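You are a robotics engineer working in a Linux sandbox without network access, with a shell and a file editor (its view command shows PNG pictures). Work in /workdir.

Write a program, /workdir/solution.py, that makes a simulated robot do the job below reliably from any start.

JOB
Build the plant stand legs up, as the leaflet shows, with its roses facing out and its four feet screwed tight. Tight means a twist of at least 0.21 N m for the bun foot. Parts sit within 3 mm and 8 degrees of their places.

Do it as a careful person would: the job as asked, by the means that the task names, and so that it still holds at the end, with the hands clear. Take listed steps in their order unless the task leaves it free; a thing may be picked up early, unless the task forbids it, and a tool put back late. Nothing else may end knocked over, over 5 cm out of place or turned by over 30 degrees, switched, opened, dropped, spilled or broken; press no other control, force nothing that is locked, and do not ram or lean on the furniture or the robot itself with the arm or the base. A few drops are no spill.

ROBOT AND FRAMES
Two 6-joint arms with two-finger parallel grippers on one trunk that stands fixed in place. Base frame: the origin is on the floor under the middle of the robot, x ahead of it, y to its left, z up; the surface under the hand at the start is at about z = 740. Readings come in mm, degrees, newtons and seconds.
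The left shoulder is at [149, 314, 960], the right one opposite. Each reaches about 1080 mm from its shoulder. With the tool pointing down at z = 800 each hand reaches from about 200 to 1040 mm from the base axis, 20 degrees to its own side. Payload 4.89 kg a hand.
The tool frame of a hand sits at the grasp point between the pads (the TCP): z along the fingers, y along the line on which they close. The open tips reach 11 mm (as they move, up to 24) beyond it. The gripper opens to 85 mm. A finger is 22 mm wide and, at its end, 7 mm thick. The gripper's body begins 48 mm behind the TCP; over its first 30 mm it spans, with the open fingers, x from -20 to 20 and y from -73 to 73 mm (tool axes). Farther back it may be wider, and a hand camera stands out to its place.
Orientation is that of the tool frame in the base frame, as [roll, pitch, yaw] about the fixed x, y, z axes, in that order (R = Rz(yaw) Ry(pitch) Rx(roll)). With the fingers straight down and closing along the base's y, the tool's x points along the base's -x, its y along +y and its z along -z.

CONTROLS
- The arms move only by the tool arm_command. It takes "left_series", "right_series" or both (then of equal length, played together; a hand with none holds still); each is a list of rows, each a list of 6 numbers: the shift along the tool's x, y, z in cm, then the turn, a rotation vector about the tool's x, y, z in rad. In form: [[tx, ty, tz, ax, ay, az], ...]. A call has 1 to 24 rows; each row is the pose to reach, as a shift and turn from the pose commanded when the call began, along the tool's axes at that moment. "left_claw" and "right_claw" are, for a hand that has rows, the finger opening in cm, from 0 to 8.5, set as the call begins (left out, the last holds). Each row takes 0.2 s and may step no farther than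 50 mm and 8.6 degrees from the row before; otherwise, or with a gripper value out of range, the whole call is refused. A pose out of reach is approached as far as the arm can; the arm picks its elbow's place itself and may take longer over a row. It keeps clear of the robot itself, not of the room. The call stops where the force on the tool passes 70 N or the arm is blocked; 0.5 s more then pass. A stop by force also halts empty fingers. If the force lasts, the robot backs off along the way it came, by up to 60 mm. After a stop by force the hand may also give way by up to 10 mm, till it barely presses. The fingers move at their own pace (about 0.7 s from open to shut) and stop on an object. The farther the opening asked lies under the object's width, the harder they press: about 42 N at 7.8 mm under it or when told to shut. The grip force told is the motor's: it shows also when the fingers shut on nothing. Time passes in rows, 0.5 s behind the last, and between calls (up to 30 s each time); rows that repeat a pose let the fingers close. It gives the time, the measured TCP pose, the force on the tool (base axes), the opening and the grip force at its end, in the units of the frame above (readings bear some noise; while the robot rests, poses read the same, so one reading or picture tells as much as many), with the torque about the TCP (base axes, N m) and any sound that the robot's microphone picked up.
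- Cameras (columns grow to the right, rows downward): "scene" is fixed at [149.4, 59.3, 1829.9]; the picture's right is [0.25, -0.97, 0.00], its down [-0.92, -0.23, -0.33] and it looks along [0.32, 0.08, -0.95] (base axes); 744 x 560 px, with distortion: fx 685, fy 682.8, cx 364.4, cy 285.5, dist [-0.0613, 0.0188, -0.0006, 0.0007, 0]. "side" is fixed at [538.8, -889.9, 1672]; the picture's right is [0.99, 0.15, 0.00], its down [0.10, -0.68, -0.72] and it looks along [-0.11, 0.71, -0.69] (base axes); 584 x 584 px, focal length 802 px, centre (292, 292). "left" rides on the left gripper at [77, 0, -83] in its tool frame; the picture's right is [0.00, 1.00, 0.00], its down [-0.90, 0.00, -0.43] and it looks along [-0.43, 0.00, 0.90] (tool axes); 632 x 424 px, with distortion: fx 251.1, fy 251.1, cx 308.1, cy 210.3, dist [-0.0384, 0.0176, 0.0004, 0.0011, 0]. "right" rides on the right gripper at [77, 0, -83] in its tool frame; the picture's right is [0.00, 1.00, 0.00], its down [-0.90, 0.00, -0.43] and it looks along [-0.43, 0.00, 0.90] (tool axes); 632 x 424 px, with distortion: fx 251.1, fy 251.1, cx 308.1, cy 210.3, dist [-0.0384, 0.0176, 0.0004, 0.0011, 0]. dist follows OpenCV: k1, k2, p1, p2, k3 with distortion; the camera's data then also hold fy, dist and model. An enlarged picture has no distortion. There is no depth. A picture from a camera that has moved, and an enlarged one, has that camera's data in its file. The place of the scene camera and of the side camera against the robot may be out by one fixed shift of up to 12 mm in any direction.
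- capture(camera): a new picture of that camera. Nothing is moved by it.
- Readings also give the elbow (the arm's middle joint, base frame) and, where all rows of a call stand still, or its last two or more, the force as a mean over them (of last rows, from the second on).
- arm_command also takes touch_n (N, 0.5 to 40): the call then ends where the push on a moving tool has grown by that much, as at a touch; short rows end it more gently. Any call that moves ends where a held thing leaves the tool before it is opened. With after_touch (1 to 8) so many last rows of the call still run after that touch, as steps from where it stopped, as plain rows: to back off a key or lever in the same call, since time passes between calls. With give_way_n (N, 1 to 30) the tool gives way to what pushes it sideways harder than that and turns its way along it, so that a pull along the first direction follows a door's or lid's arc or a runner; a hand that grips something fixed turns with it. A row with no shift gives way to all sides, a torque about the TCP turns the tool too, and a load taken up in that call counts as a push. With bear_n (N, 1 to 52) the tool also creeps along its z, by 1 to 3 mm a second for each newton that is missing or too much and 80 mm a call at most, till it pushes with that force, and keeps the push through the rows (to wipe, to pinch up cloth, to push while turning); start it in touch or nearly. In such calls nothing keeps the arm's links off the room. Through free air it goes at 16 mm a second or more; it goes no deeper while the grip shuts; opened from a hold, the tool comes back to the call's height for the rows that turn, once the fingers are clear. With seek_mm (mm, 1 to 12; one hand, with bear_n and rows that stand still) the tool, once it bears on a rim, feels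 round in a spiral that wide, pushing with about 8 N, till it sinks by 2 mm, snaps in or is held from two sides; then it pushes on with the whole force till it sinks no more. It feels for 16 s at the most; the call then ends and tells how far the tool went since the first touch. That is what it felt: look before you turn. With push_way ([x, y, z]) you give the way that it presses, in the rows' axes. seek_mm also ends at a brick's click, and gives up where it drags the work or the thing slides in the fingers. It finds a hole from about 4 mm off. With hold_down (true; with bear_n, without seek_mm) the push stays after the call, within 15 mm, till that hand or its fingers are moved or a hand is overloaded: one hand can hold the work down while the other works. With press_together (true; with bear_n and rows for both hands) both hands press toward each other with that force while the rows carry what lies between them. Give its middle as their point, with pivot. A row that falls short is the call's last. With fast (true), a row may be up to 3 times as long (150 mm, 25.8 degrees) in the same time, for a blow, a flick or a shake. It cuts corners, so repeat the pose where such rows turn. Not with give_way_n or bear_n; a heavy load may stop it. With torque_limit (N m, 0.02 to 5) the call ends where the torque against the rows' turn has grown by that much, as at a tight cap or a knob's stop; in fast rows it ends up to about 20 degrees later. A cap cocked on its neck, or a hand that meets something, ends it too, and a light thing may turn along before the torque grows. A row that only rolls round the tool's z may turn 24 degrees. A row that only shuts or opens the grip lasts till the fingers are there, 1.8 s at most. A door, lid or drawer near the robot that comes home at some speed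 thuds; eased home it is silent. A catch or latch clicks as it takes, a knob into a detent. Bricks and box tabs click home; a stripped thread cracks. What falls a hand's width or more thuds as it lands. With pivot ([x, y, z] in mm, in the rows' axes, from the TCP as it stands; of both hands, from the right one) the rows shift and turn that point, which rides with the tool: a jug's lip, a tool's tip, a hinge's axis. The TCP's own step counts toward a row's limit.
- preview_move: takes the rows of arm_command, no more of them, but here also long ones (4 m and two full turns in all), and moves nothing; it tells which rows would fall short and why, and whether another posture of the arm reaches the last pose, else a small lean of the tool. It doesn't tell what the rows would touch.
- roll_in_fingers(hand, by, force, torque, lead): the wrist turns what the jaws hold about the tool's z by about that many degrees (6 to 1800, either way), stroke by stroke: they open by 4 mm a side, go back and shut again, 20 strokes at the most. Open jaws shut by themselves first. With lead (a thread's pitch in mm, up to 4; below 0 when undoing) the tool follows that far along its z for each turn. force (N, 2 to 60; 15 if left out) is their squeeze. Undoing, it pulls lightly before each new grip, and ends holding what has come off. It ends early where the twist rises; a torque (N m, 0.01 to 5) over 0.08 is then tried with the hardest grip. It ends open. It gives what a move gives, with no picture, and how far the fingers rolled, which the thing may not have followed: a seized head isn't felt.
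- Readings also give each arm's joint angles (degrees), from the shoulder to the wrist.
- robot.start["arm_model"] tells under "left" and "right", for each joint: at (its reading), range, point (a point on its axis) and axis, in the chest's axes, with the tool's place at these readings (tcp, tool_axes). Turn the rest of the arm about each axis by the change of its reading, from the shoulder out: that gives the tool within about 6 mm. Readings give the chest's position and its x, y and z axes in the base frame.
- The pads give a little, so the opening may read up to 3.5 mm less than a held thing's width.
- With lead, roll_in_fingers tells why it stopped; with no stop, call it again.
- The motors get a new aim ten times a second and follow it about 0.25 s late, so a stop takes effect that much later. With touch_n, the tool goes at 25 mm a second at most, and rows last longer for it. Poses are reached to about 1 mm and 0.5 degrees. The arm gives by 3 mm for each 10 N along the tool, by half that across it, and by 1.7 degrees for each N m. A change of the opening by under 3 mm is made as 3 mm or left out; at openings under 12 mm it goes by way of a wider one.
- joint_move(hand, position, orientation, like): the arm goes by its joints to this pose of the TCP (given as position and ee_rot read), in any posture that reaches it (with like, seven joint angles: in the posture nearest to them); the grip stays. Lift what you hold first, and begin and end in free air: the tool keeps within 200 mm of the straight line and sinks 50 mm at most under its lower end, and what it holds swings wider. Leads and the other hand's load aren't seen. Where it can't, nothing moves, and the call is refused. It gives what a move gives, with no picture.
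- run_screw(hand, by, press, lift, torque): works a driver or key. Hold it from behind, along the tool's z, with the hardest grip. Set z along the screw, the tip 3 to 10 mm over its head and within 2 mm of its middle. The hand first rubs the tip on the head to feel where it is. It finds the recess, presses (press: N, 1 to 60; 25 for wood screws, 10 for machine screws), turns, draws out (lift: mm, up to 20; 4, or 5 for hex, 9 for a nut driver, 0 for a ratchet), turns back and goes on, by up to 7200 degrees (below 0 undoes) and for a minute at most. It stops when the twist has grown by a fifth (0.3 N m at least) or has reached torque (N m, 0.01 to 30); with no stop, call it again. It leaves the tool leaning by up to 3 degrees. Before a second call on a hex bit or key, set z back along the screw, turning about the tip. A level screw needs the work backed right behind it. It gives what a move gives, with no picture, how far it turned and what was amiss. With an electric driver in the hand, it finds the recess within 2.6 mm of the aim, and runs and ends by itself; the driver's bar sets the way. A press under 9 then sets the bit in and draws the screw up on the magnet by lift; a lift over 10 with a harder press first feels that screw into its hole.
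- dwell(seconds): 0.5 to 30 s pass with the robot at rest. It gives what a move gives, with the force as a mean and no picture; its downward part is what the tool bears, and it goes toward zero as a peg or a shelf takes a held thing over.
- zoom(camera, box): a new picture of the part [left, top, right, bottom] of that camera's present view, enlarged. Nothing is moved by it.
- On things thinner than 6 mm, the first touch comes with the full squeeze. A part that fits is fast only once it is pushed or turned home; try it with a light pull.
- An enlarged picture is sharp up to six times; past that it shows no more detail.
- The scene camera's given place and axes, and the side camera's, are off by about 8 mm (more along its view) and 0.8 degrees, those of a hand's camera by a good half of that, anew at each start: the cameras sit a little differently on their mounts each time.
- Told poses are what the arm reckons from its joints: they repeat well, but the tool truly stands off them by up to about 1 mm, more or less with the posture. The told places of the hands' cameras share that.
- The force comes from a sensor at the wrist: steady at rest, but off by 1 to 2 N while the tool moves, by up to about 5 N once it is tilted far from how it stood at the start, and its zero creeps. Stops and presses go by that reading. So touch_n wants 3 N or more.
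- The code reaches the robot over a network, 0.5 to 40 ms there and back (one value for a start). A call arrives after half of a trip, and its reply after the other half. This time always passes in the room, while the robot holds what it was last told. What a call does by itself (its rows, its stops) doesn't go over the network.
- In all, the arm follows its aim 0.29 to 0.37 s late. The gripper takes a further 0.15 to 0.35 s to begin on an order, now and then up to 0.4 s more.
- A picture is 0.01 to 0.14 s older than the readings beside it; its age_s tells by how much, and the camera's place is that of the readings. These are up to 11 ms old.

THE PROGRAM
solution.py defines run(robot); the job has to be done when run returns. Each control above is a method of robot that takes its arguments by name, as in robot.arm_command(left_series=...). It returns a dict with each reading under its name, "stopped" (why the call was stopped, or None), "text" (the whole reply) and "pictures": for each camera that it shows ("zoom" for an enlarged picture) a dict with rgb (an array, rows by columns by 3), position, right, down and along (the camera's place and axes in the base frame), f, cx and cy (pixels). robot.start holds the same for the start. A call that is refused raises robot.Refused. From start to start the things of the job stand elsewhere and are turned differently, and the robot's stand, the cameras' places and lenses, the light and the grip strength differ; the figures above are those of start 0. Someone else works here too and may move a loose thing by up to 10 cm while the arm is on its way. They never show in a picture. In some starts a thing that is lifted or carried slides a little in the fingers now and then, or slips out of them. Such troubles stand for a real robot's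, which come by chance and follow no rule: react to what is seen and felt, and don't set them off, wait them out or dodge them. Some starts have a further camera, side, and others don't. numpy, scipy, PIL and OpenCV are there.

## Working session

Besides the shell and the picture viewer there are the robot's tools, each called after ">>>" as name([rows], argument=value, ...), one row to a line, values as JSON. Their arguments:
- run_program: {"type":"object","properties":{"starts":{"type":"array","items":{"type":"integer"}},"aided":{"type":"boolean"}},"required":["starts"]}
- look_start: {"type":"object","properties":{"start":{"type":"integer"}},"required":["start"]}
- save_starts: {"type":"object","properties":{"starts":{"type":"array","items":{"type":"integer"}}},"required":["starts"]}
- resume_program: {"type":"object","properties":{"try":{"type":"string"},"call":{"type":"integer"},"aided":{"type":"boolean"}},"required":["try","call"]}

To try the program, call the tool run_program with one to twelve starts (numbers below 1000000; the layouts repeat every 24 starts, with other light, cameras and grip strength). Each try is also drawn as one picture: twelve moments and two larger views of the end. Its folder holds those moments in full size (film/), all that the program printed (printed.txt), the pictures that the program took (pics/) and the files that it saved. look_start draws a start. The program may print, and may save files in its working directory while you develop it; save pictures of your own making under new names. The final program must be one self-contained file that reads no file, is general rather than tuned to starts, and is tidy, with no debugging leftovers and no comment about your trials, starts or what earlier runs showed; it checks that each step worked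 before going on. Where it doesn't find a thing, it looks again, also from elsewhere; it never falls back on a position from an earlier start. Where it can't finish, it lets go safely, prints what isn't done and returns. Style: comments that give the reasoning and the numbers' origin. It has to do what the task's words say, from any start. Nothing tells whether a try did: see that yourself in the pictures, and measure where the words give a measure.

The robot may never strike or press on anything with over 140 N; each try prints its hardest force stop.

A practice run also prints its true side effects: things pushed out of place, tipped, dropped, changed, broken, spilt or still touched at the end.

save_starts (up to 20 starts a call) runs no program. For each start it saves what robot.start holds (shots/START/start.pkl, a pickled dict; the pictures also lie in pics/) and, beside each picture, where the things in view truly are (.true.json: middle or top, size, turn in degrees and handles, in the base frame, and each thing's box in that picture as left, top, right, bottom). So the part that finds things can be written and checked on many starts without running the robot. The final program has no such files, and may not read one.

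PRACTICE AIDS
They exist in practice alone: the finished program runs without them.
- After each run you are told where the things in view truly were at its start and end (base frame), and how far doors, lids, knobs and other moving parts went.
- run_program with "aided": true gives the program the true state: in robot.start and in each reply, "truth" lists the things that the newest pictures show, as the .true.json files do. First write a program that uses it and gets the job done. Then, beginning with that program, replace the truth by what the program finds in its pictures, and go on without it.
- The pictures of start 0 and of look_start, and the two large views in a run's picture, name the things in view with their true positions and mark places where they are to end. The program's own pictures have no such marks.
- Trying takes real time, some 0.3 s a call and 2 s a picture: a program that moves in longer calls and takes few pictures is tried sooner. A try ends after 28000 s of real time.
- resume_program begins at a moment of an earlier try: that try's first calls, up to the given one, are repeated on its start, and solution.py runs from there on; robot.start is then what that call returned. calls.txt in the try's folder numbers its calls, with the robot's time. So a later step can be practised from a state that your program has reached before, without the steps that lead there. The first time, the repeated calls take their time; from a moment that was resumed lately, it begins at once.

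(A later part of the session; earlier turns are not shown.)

```bash
cd /workdir; cat src/80_crew.py src/85_work.py
```

```text
# ---------------------------------------------------------------- getting about and looking

def other_hand(hand):
    return HANDS[hand == "left"]


class Crew:
    """Moves the two arms round the site and keeps the picture of it up to date."""

    def __init__(self, robot):
        self.rig = Rig(robot)
        self.site = Site(find_bench(self.rig.lenses["scene"]))
        eye, arms = self.rig.lenses["scene"].eye, self.rig.arms
        self.rests = {hand: rest_poses(arms[hand], arms[other_hand(hand)], self.site.bench, eye) for hand in HANDS}
        self.parked = {hand: False for hand in HANDS}

    def _room(self, hand, other_arm):
        return Room(self.rig.arms[hand], self.site.solids(), other_arm)

    def _skin(self, hand, opening):
        skin = hand_skin(round(max(opening or 0, self.rig.opening(hand)) / 4) * 4)
        if hand in self.site.loads:
            # Leave room for the part to slide down in the fingers on the way.
            load = self.site.loads[hand]
            points = apply(load.seated, load.part.kind.skin)
            skin = np.vstack([skin, points, points - 15 * self.rig.pose(hand)[2, :3]])
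        return skin

    def look(self, camera, T=None, bounds=None, border=8.0):
        """A new picture: the whole view, or enlarged round a box at pose T."""
        for hand, load in self.site.loads.items():
            load.part.pose = self.rig.pose(hand) @ load.seated
        return self.rig.look(camera, None if T is None else apply(T, corners(bounds + [[-border], [border]])))

    def park(self, hand, keep_off=NO_ARM):
        """Take an arm to its best resting pose that is clear of these balls."""
        room, skin = self._room(hand, self.rig.balls(other_hand(hand))), self._skin(hand, None)
        arm = self.rig.arms[hand]
        free = ((T, q) for T, q in self.rests[hand]
                if ball_gap(arm.place(q)[1][:, 6:], keep_off)[0] > 40 and room.gaps(q[None], skin).min() >= 12)
        free = list(itertools.islice(free, 12))
        for thorough, (T, q) in itertools.chain(((False, rest) for rest in free), ((True, rest) for rest in free[:2])):
            way = room.route(self.rig.joints(hand), q, skin, thorough)
            if way:
                if apart(T, self.rig.pose(hand))[0] > 5:
                    self.rig.follow(hand, way, T)
                self.parked[hand] = True
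                return
        raise Trouble(f"the {hand} arm finds no way to a resting pose")

    def travel(self, hand, goal, opening=None, below=0.0):
        """Take a hand to a pose; the other arm makes way, also for a descent by `below` from there."""
        other, arm, skin = other_hand(hand), self.rig.arms[hand], self._skin(hand, opening)
        if not self.parked[other]:
            self.park(other)
        q, lowest = arm.solve(goal), arm.solve(raised(goal, -below))
        way = q is not None and self._room(hand, NO_ARM).route(self.rig.joints(hand), q, skin)
        if not way:
            raise Trouble(f"the {hand} arm finds no way")
        marks = way + [lowest] * (lowest is not None)
        swept = arm.place(np.vstack([np.linspace(a, b, 7) for a, b in zip(marks, marks[1:])]))[1][:, 6:].reshape(-1, 4)
        if ball_gap(self.rig.balls(other)[None], swept)[0] < 30:
            self.park(other, swept)
        self.parked[hand] = False
        self.rig.follow(hand, way, goal, opening)

    def viewpoints(self, hand, point, distances, leans):
        """Tool poses, free and in reach, from which the hand's camera looks at a point."""
        room, skin = self._room(hand, NO_ARM), hand_skin(85)
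        poses = []
        for distance, lean, side in itertools.product(distances, leans, range(0, 360, 30)):
            T = hand_pose((0, 0, 0), side, lean)
            T = shift(*point - apply(T @ self.rig.seats[hand], [0, 0, distance])) @ T
            q = room.arm.solve(T)
            if q is not None and abs(q[5]) < 130 and room.gaps(q[None], skin).min() > 15:
                poses.append(T)
        return poses

    def _views_of_stand(self, hand):
        """Up to four pictures of the stand from sides as different as the arm can manage."""
        middle = self.site.stand.pose[:3, 3] + [0, 0, 60]
        poses = self.viewpoints(hand, middle, (330,), (-15, 0, 20))
        if len(poses) < 6:
            poses += self.viewpoints(hand, middle, (330, 420, 520), (10, 30))
        chosen = sorted(poses, key=lambda T: apart(T, self.rig.pose(hand))[1])[:1]
        while len(chosen) < min(4, len(poses)):
            chosen.append(max(poses, key=lambda T: min(apart(T, U)[1] + apart(T, U)[0] / 20 for U in chosen)))
        views = []
        for T in sorted(chosen, key=lambda T: self.rig.arms[hand].solve(T)[5]):
            self.travel(hand, T, 85)
            views.append(self.look(hand, self.site.stand.pose, STAND.bounds, 35))
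        return views

    def calibrate(self):
        """Find the top, and with it how the three cameras truly sit."""
        rig, site = self.rig, self.site
        for hand in HANDS[::-1]:
            self.park(hand)
        whole = rig.look("scene")
        site.bench = find_bench(whole)
        site.clutter = [(UNKNOWN, site.bench, 10.0)]
        site.things = [find_top(whole, site.bench)]
        if site.stand.support < TOP.least:
            raise Trouble("the stand's top is not to be seen")
        views = [self.look("scene", site.stand.pose, STAND.bounds, 20)]
        views += [view for hand in HANDS for view in self._views_of_stand(hand)]
        height = TABLE_HEIGHT
        # The second round starts from the first one's mounts, and so takes in views that were fitted amiss.
        for reaches, least in (((32, 10, 4), 0.7), ((6,), 0.55)):
            seen = {}
            for view in views:
                T, view.slack = site.stand.pose, np.eye(4)
                for reach in reaches:
                    T, support = fit([view], STAND, T, spreads([15, 15, 8 if view is views[0] else 4], [0.5, 0.5, 1.5]), reach)
                if support > least:
                    seen[view] = T
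            by_hand = [T for view, T in seen.items() if view.camera in HANDS]
            if len(by_hand) < 2:
                raise Trouble("the hands' cameras don't find the stand's top")
            # Start from one common pose of the top; what a view disagrees by goes over into its camera's mount.
            things = [[STAND, shift(*np.mean(by_hand, 0)[:2, 3], height) @ turn("z", heading(by_hand[0][:3, 0]))]]
            for view, T in seen.items():
                view.slack = inverse(view.pose) @ things[0][1] @ inverse(T) @ view.pose
            doubts = {view.camera: spreads([4 if view.camera in HANDS else 12] * 3, [0.6] * 3) for view in seen}
            height = adjust_mounts(list(seen), things, rig.mounts, doubts, height)
            site.stand.pose = things[0][1]
        bench = raised(find_bench(whole), height - TABLE_HEIGHT)
        site.bench = fit([whole], BENCH, bench, lying_freedom(3, 0.3), 4, frame=bench @ shift(300, -400))[0]
        site.doubt = 0.0

    def find_stand_again(self, view):
        """Follow the stand if it has been moved."""
        site = self.site
        before = site.stand.pose
        for start in (lambda: before, lambda: find_top(view, site.bench).pose):
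            T = start()
            yaw = heading(before[:3, 0])
            site.move_stand(shift(*T[:2, 3], before[2, 3]) @ turn("z", yaw + wrap(heading(T[:3, 0]) - yaw, 90)))
            T, support = fit([view], STAND, site.stand.pose, lying_freedom(5, 3), 8, site.screens(site.stand))
            if support > TOP.least:
                site.move_stand(T)
                return
        site.move_stand(before)

    def survey(self, tumbled):
        """Look over the bench from above, and with the hands' cameras where something is still missing."""
        site = self.site
        for hand in HANDS:
            self.park(hand)
        view = self.rig.mosaic(np.vstack([kit_area(site.bench), kit_area(site.bench, z=100)]))
        self.find_stand_again(view)
        top = site.take_in(view, tumbled)
        site.seen, site.clutter = top.seen, find_clutter(top)
        if any(site.missing()[kind] for kind in PARTS):
            self.search()

    def search(self):
        """Look for missing parts with the hands' cameras, first where the scene camera doesn't see."""
        site, clutter = self.site, self.site.clutter
        cells = grid(np.array([130.0, 300.0, 470.0]), np.arange(-880.0, 0, 190)).reshape(-1, 3)
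        unseen = cv2.blur(np.float32(~site.seen), (130, 130))[tuple(np.int32((cells[:, :2] - TopView.ORIGIN) / TopView.CELL).T)]
        points = apply(site.bench, cells[np.argsort(-np.round(unseen, 1), kind="stable")])
        # A missing part may stand anywhere, so keep over the height of a leg.
        site.clutter = clutter + [(Shape(hidden=[box(0, BENCH_DEPTH, -KIT_WIDTH, 0, 0, LEG_HEIGHT + 10)]), site.bench, 5.0)]
        try:
            for point in [site.stand.pose[:3, 3], *points]:
                if not any(site.missing()[kind] for kind in PARTS):
                    break
                options = [(hand, T) for hand in HANDS for T in self.viewpoints(hand, point, (340, 430), (-15, 5, 25))]
                if options:
                    hand, T = min(options, key=lambda o: norm((o[1] @ self.rig.seats[o[0]])[:2, 3] - point[:2])
                                  + 60 * self.parked[o[0]] + 0.3 * apart(o[1], self.rig.pose(o[0]))[1])
                    self.travel(hand, T)
                    site.seen |= site.take_in(self.look(hand), True).seen
        finally:
            site.clutter = clutter


# ---------------------------------------------------------------- picking up and putting down

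class Handler(Crew):
    """Grips parts, keeps track of how they sit in the fingers, and lets them go."""

    def go(self, hand, poses, **options):
        stopped = self.rig.play(hand, poses, **options)
        if stopped:
            raise Trouble(f"the {hand} hand stopped: {stopped}")

    def move(self, hand, goal, stride=25.0, **options):
        self.go(hand, straight(self.rig.aim[hand], goal, stride), **options)

    def line_up(self, hand, goal):
        """Come down to a pose more exactly than one move does; gives the aim's offset, or None after a touch."""
        offset = np.eye(4)
        for attempt in range(4):
            if attempt:
                # The joints stick by up to a millimetre, so a small correction needs a fresh run-up.
                self.move(hand, raised(goal, 7) @ offset)
            if self.rig.glide(hand, goal @ offset, 5.0, touch_n=6):
                return None
            miss = inverse(self.rig.pose(hand)) @ goal
            sideways = norm((goal[:3, 3] - self.rig.pose(hand)[:3, 3])[:2])
            if sideways + apart(LEVEL, miss)[1] < 0.4:
                break
            offset = offset @ blend(LEVEL, miss, 0.8)
        return offset

    def pick(self, part, grip):
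        """Look at a part from close by, grip it and lift it; gives False if the grip has to be planned anew."""
        rig, site, hand, hold = self.rig, self.site, grip.hand, grip.hold
        self.travel(hand, grip.way()[-1], hold.opening, grip.out[-1][2])
        view = self.look(hand, part.pose, part.shape.bounds, 22)
        seen = examine(view, part.kind, part.pose, spreads([3, 3, 0.3], [0.2, 0.2, 3]), 6, site.screens(part))
        if seen.support < part.kind.least:
            site.things.remove(part)
            site.refuted.append(part)
            raise Trouble(f"the {part.kind.name} is no longer where it was")
        change, offset, part.pose = seen.pose @ inverse(part.pose), seen.middle - part.middle, seen.pose
        if norm(offset) > 5 or apart(LEVEL, change)[1] > 8:
            return False
        # In a tight spot the hand keeps the direction that was found to be free.
        grip = Grip(hand, hold, (change if hold in HOLDS[part.kind] else shift(*offset)) @ grip.pose, grip.out)
        self.move(hand, grip.way()[-1])
        self.go(hand, grip.way(5.0)[-2::-1], touch_n=7)
        # The fingers draw the part into their middle and square with their pads.
        miss = inverse(rig.pose(hand)) @ grip.tool
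        opening = rig.grip(hand, 0)
        if not hold.least < opening < hold.width + 4:
            rig.grip(hand, hold.opening)
            raise Trouble(f"the fingers shut to {opening:.0f} mm on the {part.kind.name}")
        site.loads[hand] = Load(part, hold, shift(miss[0, 3], 0, miss[2, 3]) @ inverse(hold.tool))
        part.times_gripped += 1
        self.go(hand, grip.way(8.0)[1:])
        self.sight_held(hand)
        return True

    def _look_at_held(self, hand, bounds=None, border=0.0):
        view = self.look(hand, None if bounds is None else self.rig.pose(hand) @ self.site.loads[hand].seated, bounds, border)
        view.cover_fingers(self.rig.opening(hand), 0.3)
        return view

    def sight_held(self, hand, closely=False):
        """Measure how the part sits in the fingers; gives whether it was found there."""
        load, tool = self.site.loads[hand], self.rig.pose(hand)
        part, shape, before = load.part, load.part.shape, tool @ load.seated
        if self.rig.opening(hand) < load.hold.least:
            raise Trouble(f"the {part.kind.name} has slipped out of the fingers")
        if load.hold not in HOLDS[part.kind]:
            return False
        views, others = [self._look_at_held(hand, shape.bounds, 14)], self.site.screens(part)
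        proof, T = find_held(views[0], shape, before, others, range(-4, 29, 4), range(-14, 15, 7))
        if proof < 0.7:
            # Held off its middle, a part may have swung till it hangs straight down.
            lever = apply(inverse(PADS) @ load.seated, shape.middle)
            tips = np.sign(np.cross(lever, -tool[2, :3])[1]) * np.arange(21, 92, 7)
            far_proof, U = find_held(self._look_at_held(hand), shape, T, others, (0, 6, 12), tips)
            proof, T = (far_proof, U) if apart(T, U)[1] > 10 else (proof, T)
        if proof < 0.45:
            return False
        if closely:
            T = refit_held(views, shape, T, others, 1.0, 1.0, 2.5)[1]
            load.seated = inverse(tool) @ T
            # A long part fills the picture, so its two ends get enlarged ones of their own.
            for end in (0, 1) if part.kind in LONG else ():
                bounds = shape.bounds.copy()
                bounds[1 - end, 0] = 0.8 * bounds[end, 0]
                if views[0].clear(apply(T, corners(bounds))).any():
                    views.append(self._look_at_held(hand, bounds, 3))
            T = refit_held(views[1:] or views, shape, T, others, 1.0, 1.0, 1.5)[1]
        part.pose, load.seated = T, inverse(tool) @ T
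        return True

    def let_go(self, hand):
        load = self.site.loads.pop(hand)
        load.part.pose = self.rig.pose(hand) @ load.seated
        self.rig.grip(hand, load.hold.opening)

    def way_down(self, grip):
        """Tool poses that take the held part from its first touch of the bench to lying as planned."""
        load, room = self.site.loads[grip.hand], self._room(grip.hand, NO_ARM)
        hull, pivot = load.part.shape.hull, (inverse(load.seated) @ PADS)[:3, 3]
        # The hand leans to undo a tip in the fingers, as far as there is room for that.
        for share in (1.0, 0.7, 0.4, 0.0):
            tool = blend(grip.tool, load.tool_for(grip.pose), share)
            tool = shift(*apply(grip.pose, pivot) - (tool @ PADS)[:3, 3]) @ tool
            if room.gap_along([tool, raised(tool, HOVER + 10)], hand_skin(load.hold.opening)) > -1:
                break
        # The bench undoes the rest: the part rolls down about its lowest corner, turning between the pads.
        hanging = tool @ load.seated
        heel = hull[np.argmin(apply(hanging, hull)[:, 2] + 0.3 * apply(grip.pose, hull)[:, 2])]
        poses = [blend(hanging, grip.pose, share) for share in np.linspace(0, 1, int(apart(hanging, grip.pose)[1] / 2) + 1)]
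        return [shift(*(T - grip.pose)[:3, :3] @ (pivot - heel)) @ tool for T in poses]

    def set_down(self, grip):
        """Put the held part on the bench."""
        rig, hand, part = self.rig, grip.hand, self.site.loads[grip.hand].part
        self.travel(hand, raised(self.way_down(grip)[0], HOVER), below=HOVER)
        self.sight_held(hand)
        way = self.way_down(grip)
        self.move(hand, raised(way[0], max(rig.aim[hand][2, 3] - way[0][2, 3], 15)))
        rig.glide(hand, raised(way[0], 6), 5.0, touch_n=7)
        if len(way) > 3:
            rig.glide(hand, raised(way[0], -3), 1.0, touch_n=4)
            miss = rig.pose(hand)[:3, 3] - way[0][:3, 3] - UP
            rig.play(hand, [shift(*share * miss) @ T for share, T in zip(np.linspace(1, 0, len(way)), way)], touch_n=15)
        rig.glide(hand, raised(way[-1], -3), 1.0, touch_n=4)
        self.let_go(hand)
        part.pose = grip.pose
        self.move(hand, raised(rig.aim[hand], HOVER), 18.0)
        if self.site.stands_still(self.look(hand, part.pose, part.shape.bounds, 22), part) is False:
            self.site.things.remove(part)
            self.survey(True)

    def put_back(self, hand):
        """Find the held part a place on the bench, resting as it did before."""
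        load = self.site.loads[hand]
        part = load.part
        plan = Planner(self.rig, self.site).set_down(
            part, [Grip(hand, load.hold, part.pose)], [part.kind.resting(load.origin)], lambda pose: 0.0)
        if not plan:
            raise Trouble(f"there is no room to put the {part.kind.name} down")
        self.set_down(plan[2])
```

```bash
cd /workdir; cat src/90_build.py; cat dev/build.py; cat dev/brief.py
```

```text
# ---------------------------------------------------------------- putting the stand together

TIGHT = 0.3     # N m; the 0.21 asked for, and three times the torque sensor's scatter
PITCH = 1.0     # of the rods' M6 thread


class Builder(Handler):
    """Takes the parts from the bench to their seats."""

    def sight_stand(self, hand):
        """Follow small shifts of the stand, if enough of its top shows; tightening a foot turns it by up to 3 degrees."""
        site = self.site
        view, others = self.look(hand), site.screens(site.stand)
        for mm, degrees, reach in ((2, 0.7, 4), (5, 3, 14)):
            T, support = fit([view], STAND, site.stand.pose, lying_freedom(mm, degrees), reach, others)
            if support > 0.6 and len(Edges(view, STAND, T, 1.2, others).points) > 60:
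                site.move_stand(T)
                return

    def sight_built(self, hand, part, fresh=False):
        """Measure where a part sits on the stand, and if it is fresh there, which way round; gives whether it was found."""
        site, kind = self.site, part.kind
        view, others = self.look(hand, part.pose, part.shape.bounds), site.screens(part)
        freedom, reach = spreads([1, 1, 4 if fresh else 0.2], [0.1, 0.1, 4]), 10 if fresh else 3
        # A block is free to spin on its rod.
        for spin in range(0, 90, 10) if kind is BLOCKS else [0]:
            T, support = fit([view], part.shape, part.pose @ turn("z", spin), freedom, reach, others)
            if support > kind.least + 0.2 * (spin > 0):
                break
        else:
            return False
        part.pose = right_way_round(view, kind, T, others) if fresh or spin else T
        part.place = inverse(site.stand.pose) @ part.pose
        # One picture tells the height to about 3 mm.
        off, turned = apart(part.seat, part.place)
        if off > 7 or turned > 8:
            part.seat = None
            raise Trouble(f"a {kind.name} doesn't sit as it should")
        return True

    def sight_tips(self, hand, rods):
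        """The stand's pose as the tips of these rods show it."""
        site = self.site
        views, others = [], site.screens(site.stand)
        for rod in rods:
            T = site.stand.pose @ shift(*rod[:2], ROD_TIP)
            if self.rig.lens(hand).shows(T[:3, 3], 12):
                views.append(self.look(hand, T, box(-3, 3, -3, 3, -14, 0)))
        freedom = spreads([2, 2, 0.1], [0.02, 0.02, 0.5 * (len(views) > 1)])
        T, support = fit(views, TIPS, site.stand.pose, freedom, 4, others) if views else (None, 0.0)
        if support < 0.5:
            raise Trouble("the stand is no longer where it was")
        return T

    def blocks_at(self, seat):
        """The two blocks that take an apron at this seat."""
        ends = apply(seat, [[-ROD_PITCH, 0, 0], [ROD_PITCH, 0, 0]])
        return [min(self.site.of(BLOCKS), key=lambda b: norm(b.seat[:3, 3] - end)) for end in ends]

    def sight_seat(self, hand, kind, seat):
        """The pose that a part takes at a seat, measured on the very rods or slots that it goes onto."""
        if kind is not APRONS:
            # A rail's far rod is behind the fingers; the two other rods tell where it must be.
            return self.sight_tips(hand, [T[:3, 3] for T in (at_corners(0) if kind is RAILS else [seat])]) @ seat
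        blocks = self.blocks_at(seat)
        if not all([self.sight_built(hand, block) for block in blocks]):
            raise Trouble("a corner block is no longer where it was")
        # The tongues reach into the slots from 16 to 12 mm off the rods.
        ends = [apply(block.pose, slot) for block, slot in zip(blocks, ([14, 0, 0], [0, 14, 0]))]
        T = self.site.stand.pose @ seat
        twist = heading(ends[1] - ends[0]) - heading(T[:3, 0])
        return shift(*np.mean(ends, 0)[:2], T[2, 3]) @ turn("z", twist) @ shift(*-T[:3, 3]) @ T

    def check_hold(self, hand, found):
        """A part that has slid is better set down and gripped anew, the more so if it is long."""
        load = self.site.loads[hand]
        limit = (4.0 if load.part.kind in LONG else 10.0) * (1 + load.part.times_gripped // 4)
        if not found or max(load.slip()) > limit:
            raise BadHold(f"the {load.part.kind.name} has slid in the fingers")

    def take_aim(self, hand, seat, spin, high):
        """Measure the held part and its seat from the same place, so that the camera's errors cancel."""
        site, load = self.site, self.site.loads[hand]
        self.check_hold(hand, True)
        hover = load.tool_for(raised(site.stand.pose @ seat @ spin, high))
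        # From right above, the part hides what it goes onto; stand a little to one side, toward the middle if possible.
        aside = sorted((hover @ shift(y=y) for y in (-40, 40)), key=lambda T: norm(T[:2, 3] - site.stand.pose[:2, 3]))
        room, skin = self._room(hand, NO_ARM), self._skin(hand, None)
        self.travel(hand, next((T for T in aside if room.gap_along([T], skin) > 0), hover), below=high)
        self.check_hold(hand, self.sight_held(hand, closely=True))
        self.sight_stand(hand)
        return self.sight_seat(hand, load.part.kind, seat) @ spin

    def release_height(self, hand, pose, high):
        """How far above its seat a part has to be let go, as it now sits in the fingers, for the hand to stay clear."""
        load = self.site.loads[hand]
        room, tool = self._room(hand, NO_ARM), load.tool_for(pose)
        # A rail is let go just short of where the two notches can catch, so that it is free to find its way.
        for early in {BLOCKS: np.arange(0, 22, 3.5), APRONS: np.arange(0, 22, 3.5), RAILS: [RAIL_HEIGHT + 1.5]}.get(load.part.kind, [0]):
            way = [raised(tool, h) for h in np.linspace(early, high, 9)]
            gap = min(room.gap_along(way, hand_skin(opening)) for opening in (load.hold.width, load.hold.opening))
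            if gap > (1.5 if 0 < early < 12 else -1.5):
                return early
        raise BadHold(f"the {load.part.kind.name} sits too badly in the fingers")

    def start_on(self, hand, pose, mouth, feel):
        """Bring a part down past the rods' tips or the slots' rims; gives whether it went in."""
        rig, load = self.rig, self.site.loads[hand]
        tool, kind = load.tool_for(pose), load.part.kind
        self.move(hand, raised(tool, rig.pose(hand)[2, 3] - tool[2, 3]))
        if kind is APRONS and rig.glide(hand, raised(tool, mouth + 35), 20.0):
            return False
        offset = self.line_up(hand, raised(tool, mouth + 5))
        if offset is None:
            return False
        free_torque = rig.torque(hand) if kind in LONG else None
        rig.glide(hand, raised(tool, mouth - (10.5 if kind is RAILS else 8)) @ offset, 1.5, touch_n=5)
        if feel and kind not in LONG and rig.pose(hand)[2, 3] - tool[2, 3] > mouth - 4:
            rig.bear_down(hand, 12, np.zeros((2, 3)), seek_mm=3)
        if rig.pose(hand)[2, 3] - tool[2, 3] > mouth - 4:
            return False
        # A long part that catches at one end tips in the fingers, which takes 0.2 N m, before the force tells.
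        return kind not in LONG or abs((rig.torque(hand) - free_torque) @ tool[:3, 1]) < 0.13

    def lower(self, hand, pose, early):
        """Let a part that has been started slide down till it is seated, or `early` short of that."""
        rig, load = self.rig, self.site.loads[hand]

        def left():
            return (rig.pose(hand) @ load.seated)[2, 3] - pose[2, 3] - early

        for nudge in ring_marks(0, 0, 3, 1.0, 1, 7)[[0, 3, 6, 2, 5, 1, 4, 0], :3]:
            stopped = left() > 6 and rig.glide(hand, raised(rig.aim[hand], 4 - left()), 5.0, touch_n=14)
            if not stopped:
                rig.glide(hand, raised(rig.aim[hand], -left() - 2 * (early == 0)), 1.5, touch_n=6)
            if left() > 3 and load.part.kind is not APRONS:
                self.sight_held(hand)
            if left() < 3:
                return
            # A tip or an edge has caught inside; ease off and come down a little to one side.
            self.move(hand, shift(*nudge) @ rig.aim[hand])
        raise BadHold(f"the {load.part.kind.name} sticks above its seat")

    def feel_top(self, hand, point, over, forces=()):
        """How far a part's top is above the point where it belongs, felt with shut fingers that start `over` it.

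        While it stands proud, they rub it down with these forces in turn.
        """
        rig, tool = self.rig, self.rig.aim[hand]
        lowest_tip = [np.clip(-200 * tool[2, 0], -11, 11), 0, tip_reach(0)]
        tool = shift(*point - apply(tool, lowest_tip)) @ tool
        self.move(hand, raised(rig.aim[hand], tool[2, 3] + over - rig.aim[hand][2, 3]), 12.0)
        self.move(hand, raised(tool, over))
        rig.grip(hand, 0)
        rig.glide(hand, raised(tool, -4), 1.5, touch_n=4)
        for force in forces:
            if rig.pose(hand)[2, 3] - tool[2, 3] < 2.5:
                break
            # The circle is wider than the play on the rods, the joints' sticking and the arm's give together.
            rig.bear_down(hand, force, np.vstack([ring_marks(0, 0, 0, 3.5, 1, 10)[:, :3]] * 2 + [np.zeros((2, 3))]))
        proud = rig.pose(hand)[2, 3] - tool[2, 3]
        self.move(hand, raised(tool, over), 12.0)
        return proud

    def press_home(self, hand, pose, load, early):
        """Press an apron or a rail onto its seat; gives whether it is down."""
        kind = load.part.kind
        # The rods leave room over an apron only where it was held; the upper rail is pressed on the crossing.
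        along = apply(inverse(load.seated), [0, 0, tip_reach(0)])[0]
        point = apply(pose, [0.0 if pose[2, 2] < 0 else along, 0, 0])
        point[2] = apply(pose, kind.shape.hull)[:, 2].max()
        return self.feel_top(hand, point, early + 8, (6, 10, 16)) < 2.5

    def roll(self, hand, pose, way):
        """Turn a foot on (way 1) or off (-1) till it stops or comes free; gives the reason for the stop."""
        rig = self.rig
        # The thread takes four turns, and a call makes about three.
        for _ in range(4):
            stopped = rig.call("roll_in_fingers", hand=hand, by=1800 * way, force=20, lead=PITCH * way,
                               torque=TIGHT if way > 0 else 3 * TIGHT)["stopped"]
            rig.aim[hand] = rig.pose(hand)
            if stopped:
                return stopped
            # The strokes drift off the foot's axis.
            self.move(hand, shift(*pose[:2, 3] - rig.aim[hand][:2, 3]) @ rig.aim[hand])
        return ""

    def screw(self, hand, pose):
        """Screw on a foot that has been started on its rod; if it doesn't end tight and down on the rail, take it off again."""
        rig, load = self.rig, self.site.loads[hand]
        rig.glide(hand, raised(rig.aim[hand], -4), 1.0, touch_n=4)
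        del self.site.loads[hand]
        tight, tool = "torque asked" in self.roll(hand, pose, 1), rig.aim[hand]
        proud = self.feel_top(hand, pose[:3, 3] + FOOT_HEIGHT * UP, 20)
        if not tight or proud > 2:
            rig.grip(hand, load.hold.opening)
            self.move(hand, shift(*load.tool_for(raised(pose, proud))[:3, 3] - tool[:3, 3]) @ tool, 5.0)
            self.roll(hand, pose, -1)
            self.site.loads[hand] = load
            raise BadHold("a bun foot doesn't screw down")

    def put_on(self, grip, seat):
        """Thread the held part onto its rods, or into its slots, and make sure that it is down on its seat."""
        rig, site, hand = self.rig, self.site, grip.hand
        load, part = site.loads[hand], site.loads[hand].part
        kind, spin, down = part.kind, inverse(site.stand.pose @ seat) @ grip.pose, True
        high = ROD_TIP + SIGHT - seat_height(kind, seat)
        mouth = BLOCK_HEIGHT if kind is APRONS else high - SIGHT
        for attempt in range(3):
            pose = self.take_aim(hand, seat, spin, high)
            early = self.release_height(hand, site.stand.pose @ seat @ spin, high)
            if self.start_on(hand, pose, mouth, attempt > 0):
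                break
            self.move(hand, raised(rig.aim[hand], pose[2, 3] + high - (rig.pose(hand) @ load.seated)[2, 3]), 18.0)
        else:
            raise BadHold(f"the {kind.name} doesn't go on")
        if kind is FEET:
            self.screw(hand, pose)
        else:
            self.lower(hand, pose, early)
            self.let_go(hand)
            # The rods keep the hand off blocks and legs, which have nothing to catch on.
            down = kind not in LONG or self.press_home(hand, pose, load, early)
        part.seat = part.place = seat
        site.move_stand(site.stand.pose)
        self.move(hand, raised(rig.aim[hand], max(load.tool_for(pose)[2, 3] + high - 30 - rig.aim[hand][2, 3], 20)), 18.0)
        self.sight_stand(hand)
        if kind is not FEET:
            self.sight_built(hand, part, fresh=True)
        if not down:
            part.seat = None
            raise Trouble(f"the {kind.name} isn't down on its seat")

    def lift_clear(self):
        """Raise each busy hand, with what it holds, over what is near it."""
        rig, site = self.rig, self.site
        for hand in HANDS:
            if hand in site.loads and rig.grip(hand, 0) < site.loads[hand].hold.least:
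                site.things.remove(site.loads.pop(hand).part)
            if not self.parked[hand]:
                lowest = apply(rig.pose(hand), self._skin(hand, None))[:, 2].min()
                near = norm(rig.pose(hand)[:2, 3] - site.stand.pose[:2, 3]) < 170
                rise = site.bench[2, 3] + (ROD_TIP + 25 if near else 30) - lowest
                if rise > 0:
                    rig.glide(hand, raised(rig.pose(hand), rise), 12.0)

    def recover(self, trouble):
        """Get the hands clear and empty; unless only a hold was bad, look over the bench anew."""
        self.lift_clear()
        if not (isinstance(trouble, BadHold) and self.site.loads):
            self.survey(True)
        for hand in list(self.site.loads):
            self.put_back(hand)

    def advance(self, kind, seats):
        """Make one move toward filling one of these seats."""
        site = self.site
        if not site.loose(kind):
            site.refuted.clear()
            raise Trouble(f"a {kind.name} is not to be found")
        busy = next((hand for hand in HANDS if not self.parked[hand]), None)
        plan = Planner(self.rig, site).next_move(site.loose(kind), seats, busy)
        if not plan:
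            raise Trouble(f"no hand can get at a {kind.name}")
        part, pick, put, seat = plan
        if self.pick(part, pick):
            if seat is None:
                self.set_down(put)
            else:
                self.put_on(put, seat)

    def steps_left(self):
        """The leaflet's steps that aren't finished: the kind of part, its free seats, and how many are to go on."""
        for kind, seats, count in STEPS:
            taken = [part.seat for part in self.site.built_in() if part.kind is kind]
            done = sum(any(T is seat for seat in seats) for T in taken)
            if done < count:
                # The second rail goes across the first.
                yield kind, [seat for seat in seats if not any(T[:3, 0] @ seat[:3, 0] > 0.9 for T in taken)], count - done

    def build(self):
        """Work through the steps; give up when many moves and troubles in a row bring nothing."""
        most, effort, trouble = 0, 0, None
        for kind, seats, _ in iter(lambda: next(self.steps_left(), None), None):
            built = len(self.site.built_in())
            most, effort = max(most, built), 0 if built > most else effort + (1 if trouble is None else 3)
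            if effort > 40:
                return
            try:
                if trouble:
                    self.recover(trouble)
                    trouble = None
                else:
                    self.advance(kind, seats)
            except Trouble as new_trouble:
                print(new_trouble)
                trouble = new_trouble

    def stand_down(self):
        """Leave both hands empty and away from the work."""
        self.lift_clear()
        for step, hands in ((self.put_back, list(self.site.loads)), (self.park, HANDS)):
            for hand in hands:
                try:
                    step(hand)
                except Trouble as trouble:
                    print(trouble)


def run(robot):
    builder = Builder(robot)
    try:
        builder.calibrate()
        builder.survey(False)
        builder.build()
    except Trouble as trouble:
        print(trouble)
    builder.stand_down()
    left = [f"{count} x {kind.name}" for kind, _, count in builder.steps_left()]
    print("Not done; still to go on: " + ", ".join(left) if left else "The stand is built and its feet are tight.")
"""build.py            tidy file
build.py t [hook.py]         with trace; the hook runs at import
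build.py t RUN N [hook.py]   resume from state N of that run"""
import sys,glob,os,base64,zlib
files=sorted(glob.glob('/workdir/src/*.py'))
s=''.join(open(f).read() for f in files)
a=sys.argv[1:]
if a:
    st=hook=extra=''
    if len(a)==2: extra=open(a[1]).read()
    if len(a)>2:
        f=glob.glob(f'/workdir/runs/{a[1]}*/state{int(a[2]):04d}.pkl')[0]; print(f)
        st=base64.b64encode(zlib.compress(open(f,'rb').read())).decode()
    if len(a)>3: hook=open(a[3]).read()
    s+='\n\n'+open('/workdir/dev/state.py').read()+open('/workdir/dev/trace.py').read()+f'_RESUME={st!r}\n_HOOK={hook!r}\n'+extra
open('/workdir/solution.py','w').write(s); compile(s,'solution.py','exec'); print(len(s.splitlines()),'lines')
import sys,glob,re
for d in sorted(glob.glob(f'/workdir/runs/{sys.argv[1]}*'),key=lambda d:int(d.split('start')[1])):
    if len(sys.argv)>2 and d.split('start')[1] not in sys.argv[2:]: continue
    print('==',d.split('/')[-1]); last=''; n=0; prev=''
    for l in open(d+'/log.txt'):
        l=re.sub(r' +',' ',l.strip())
        if 'PICK' in l: last=' '.join(l.split()[1:2]+l.split()[3:]); continue
        odd=any(k in l for k in ('TROUBLE','STOP','SOUND','set down','Error','Not done','end cpu','mouth False','NOTE','is built')) or ('survey' in l and '{}' not in l)
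        if 'torque asked' in l: odd=False
        m=re.search(r'held ([\d.]+)',l)
        if m: odd=float(m[1])<0.55
        m=re.search(r'slip ([\d.]+) ([\d.]+)',l)
        if m:
            odd=max(float(m[1]),float(m[2]))>4 and m[0]!=prev; prev=m[0]
            t=re.search(r'true-est \[(.*?)\]',l)
            if t and 'sight True' in l: odd=odd or max(abs(float(x)) for x in t[1].split())>4.5
        m=re.search(r'down [\d.]+ ([-\d.]+)',l)
        if m: odd=float(m[1])>2.5
        m=re.search(r'proud ([-\d.]+)',l)
        if m: odd=abs(float(m[1]))>1.8
        if odd:
            n+=1
            if n>int(__import__('os').environ.get('N',40)): break
            if last: print('  >',last); last=''
            l=re.sub(r'^\d+ ','',l).replace('; the commanded pose is now the measured one','').replace('stopped in ','')
            print('   ',re.sub(r' (clutter \d+) .*',r' \1',l)[:150])
```

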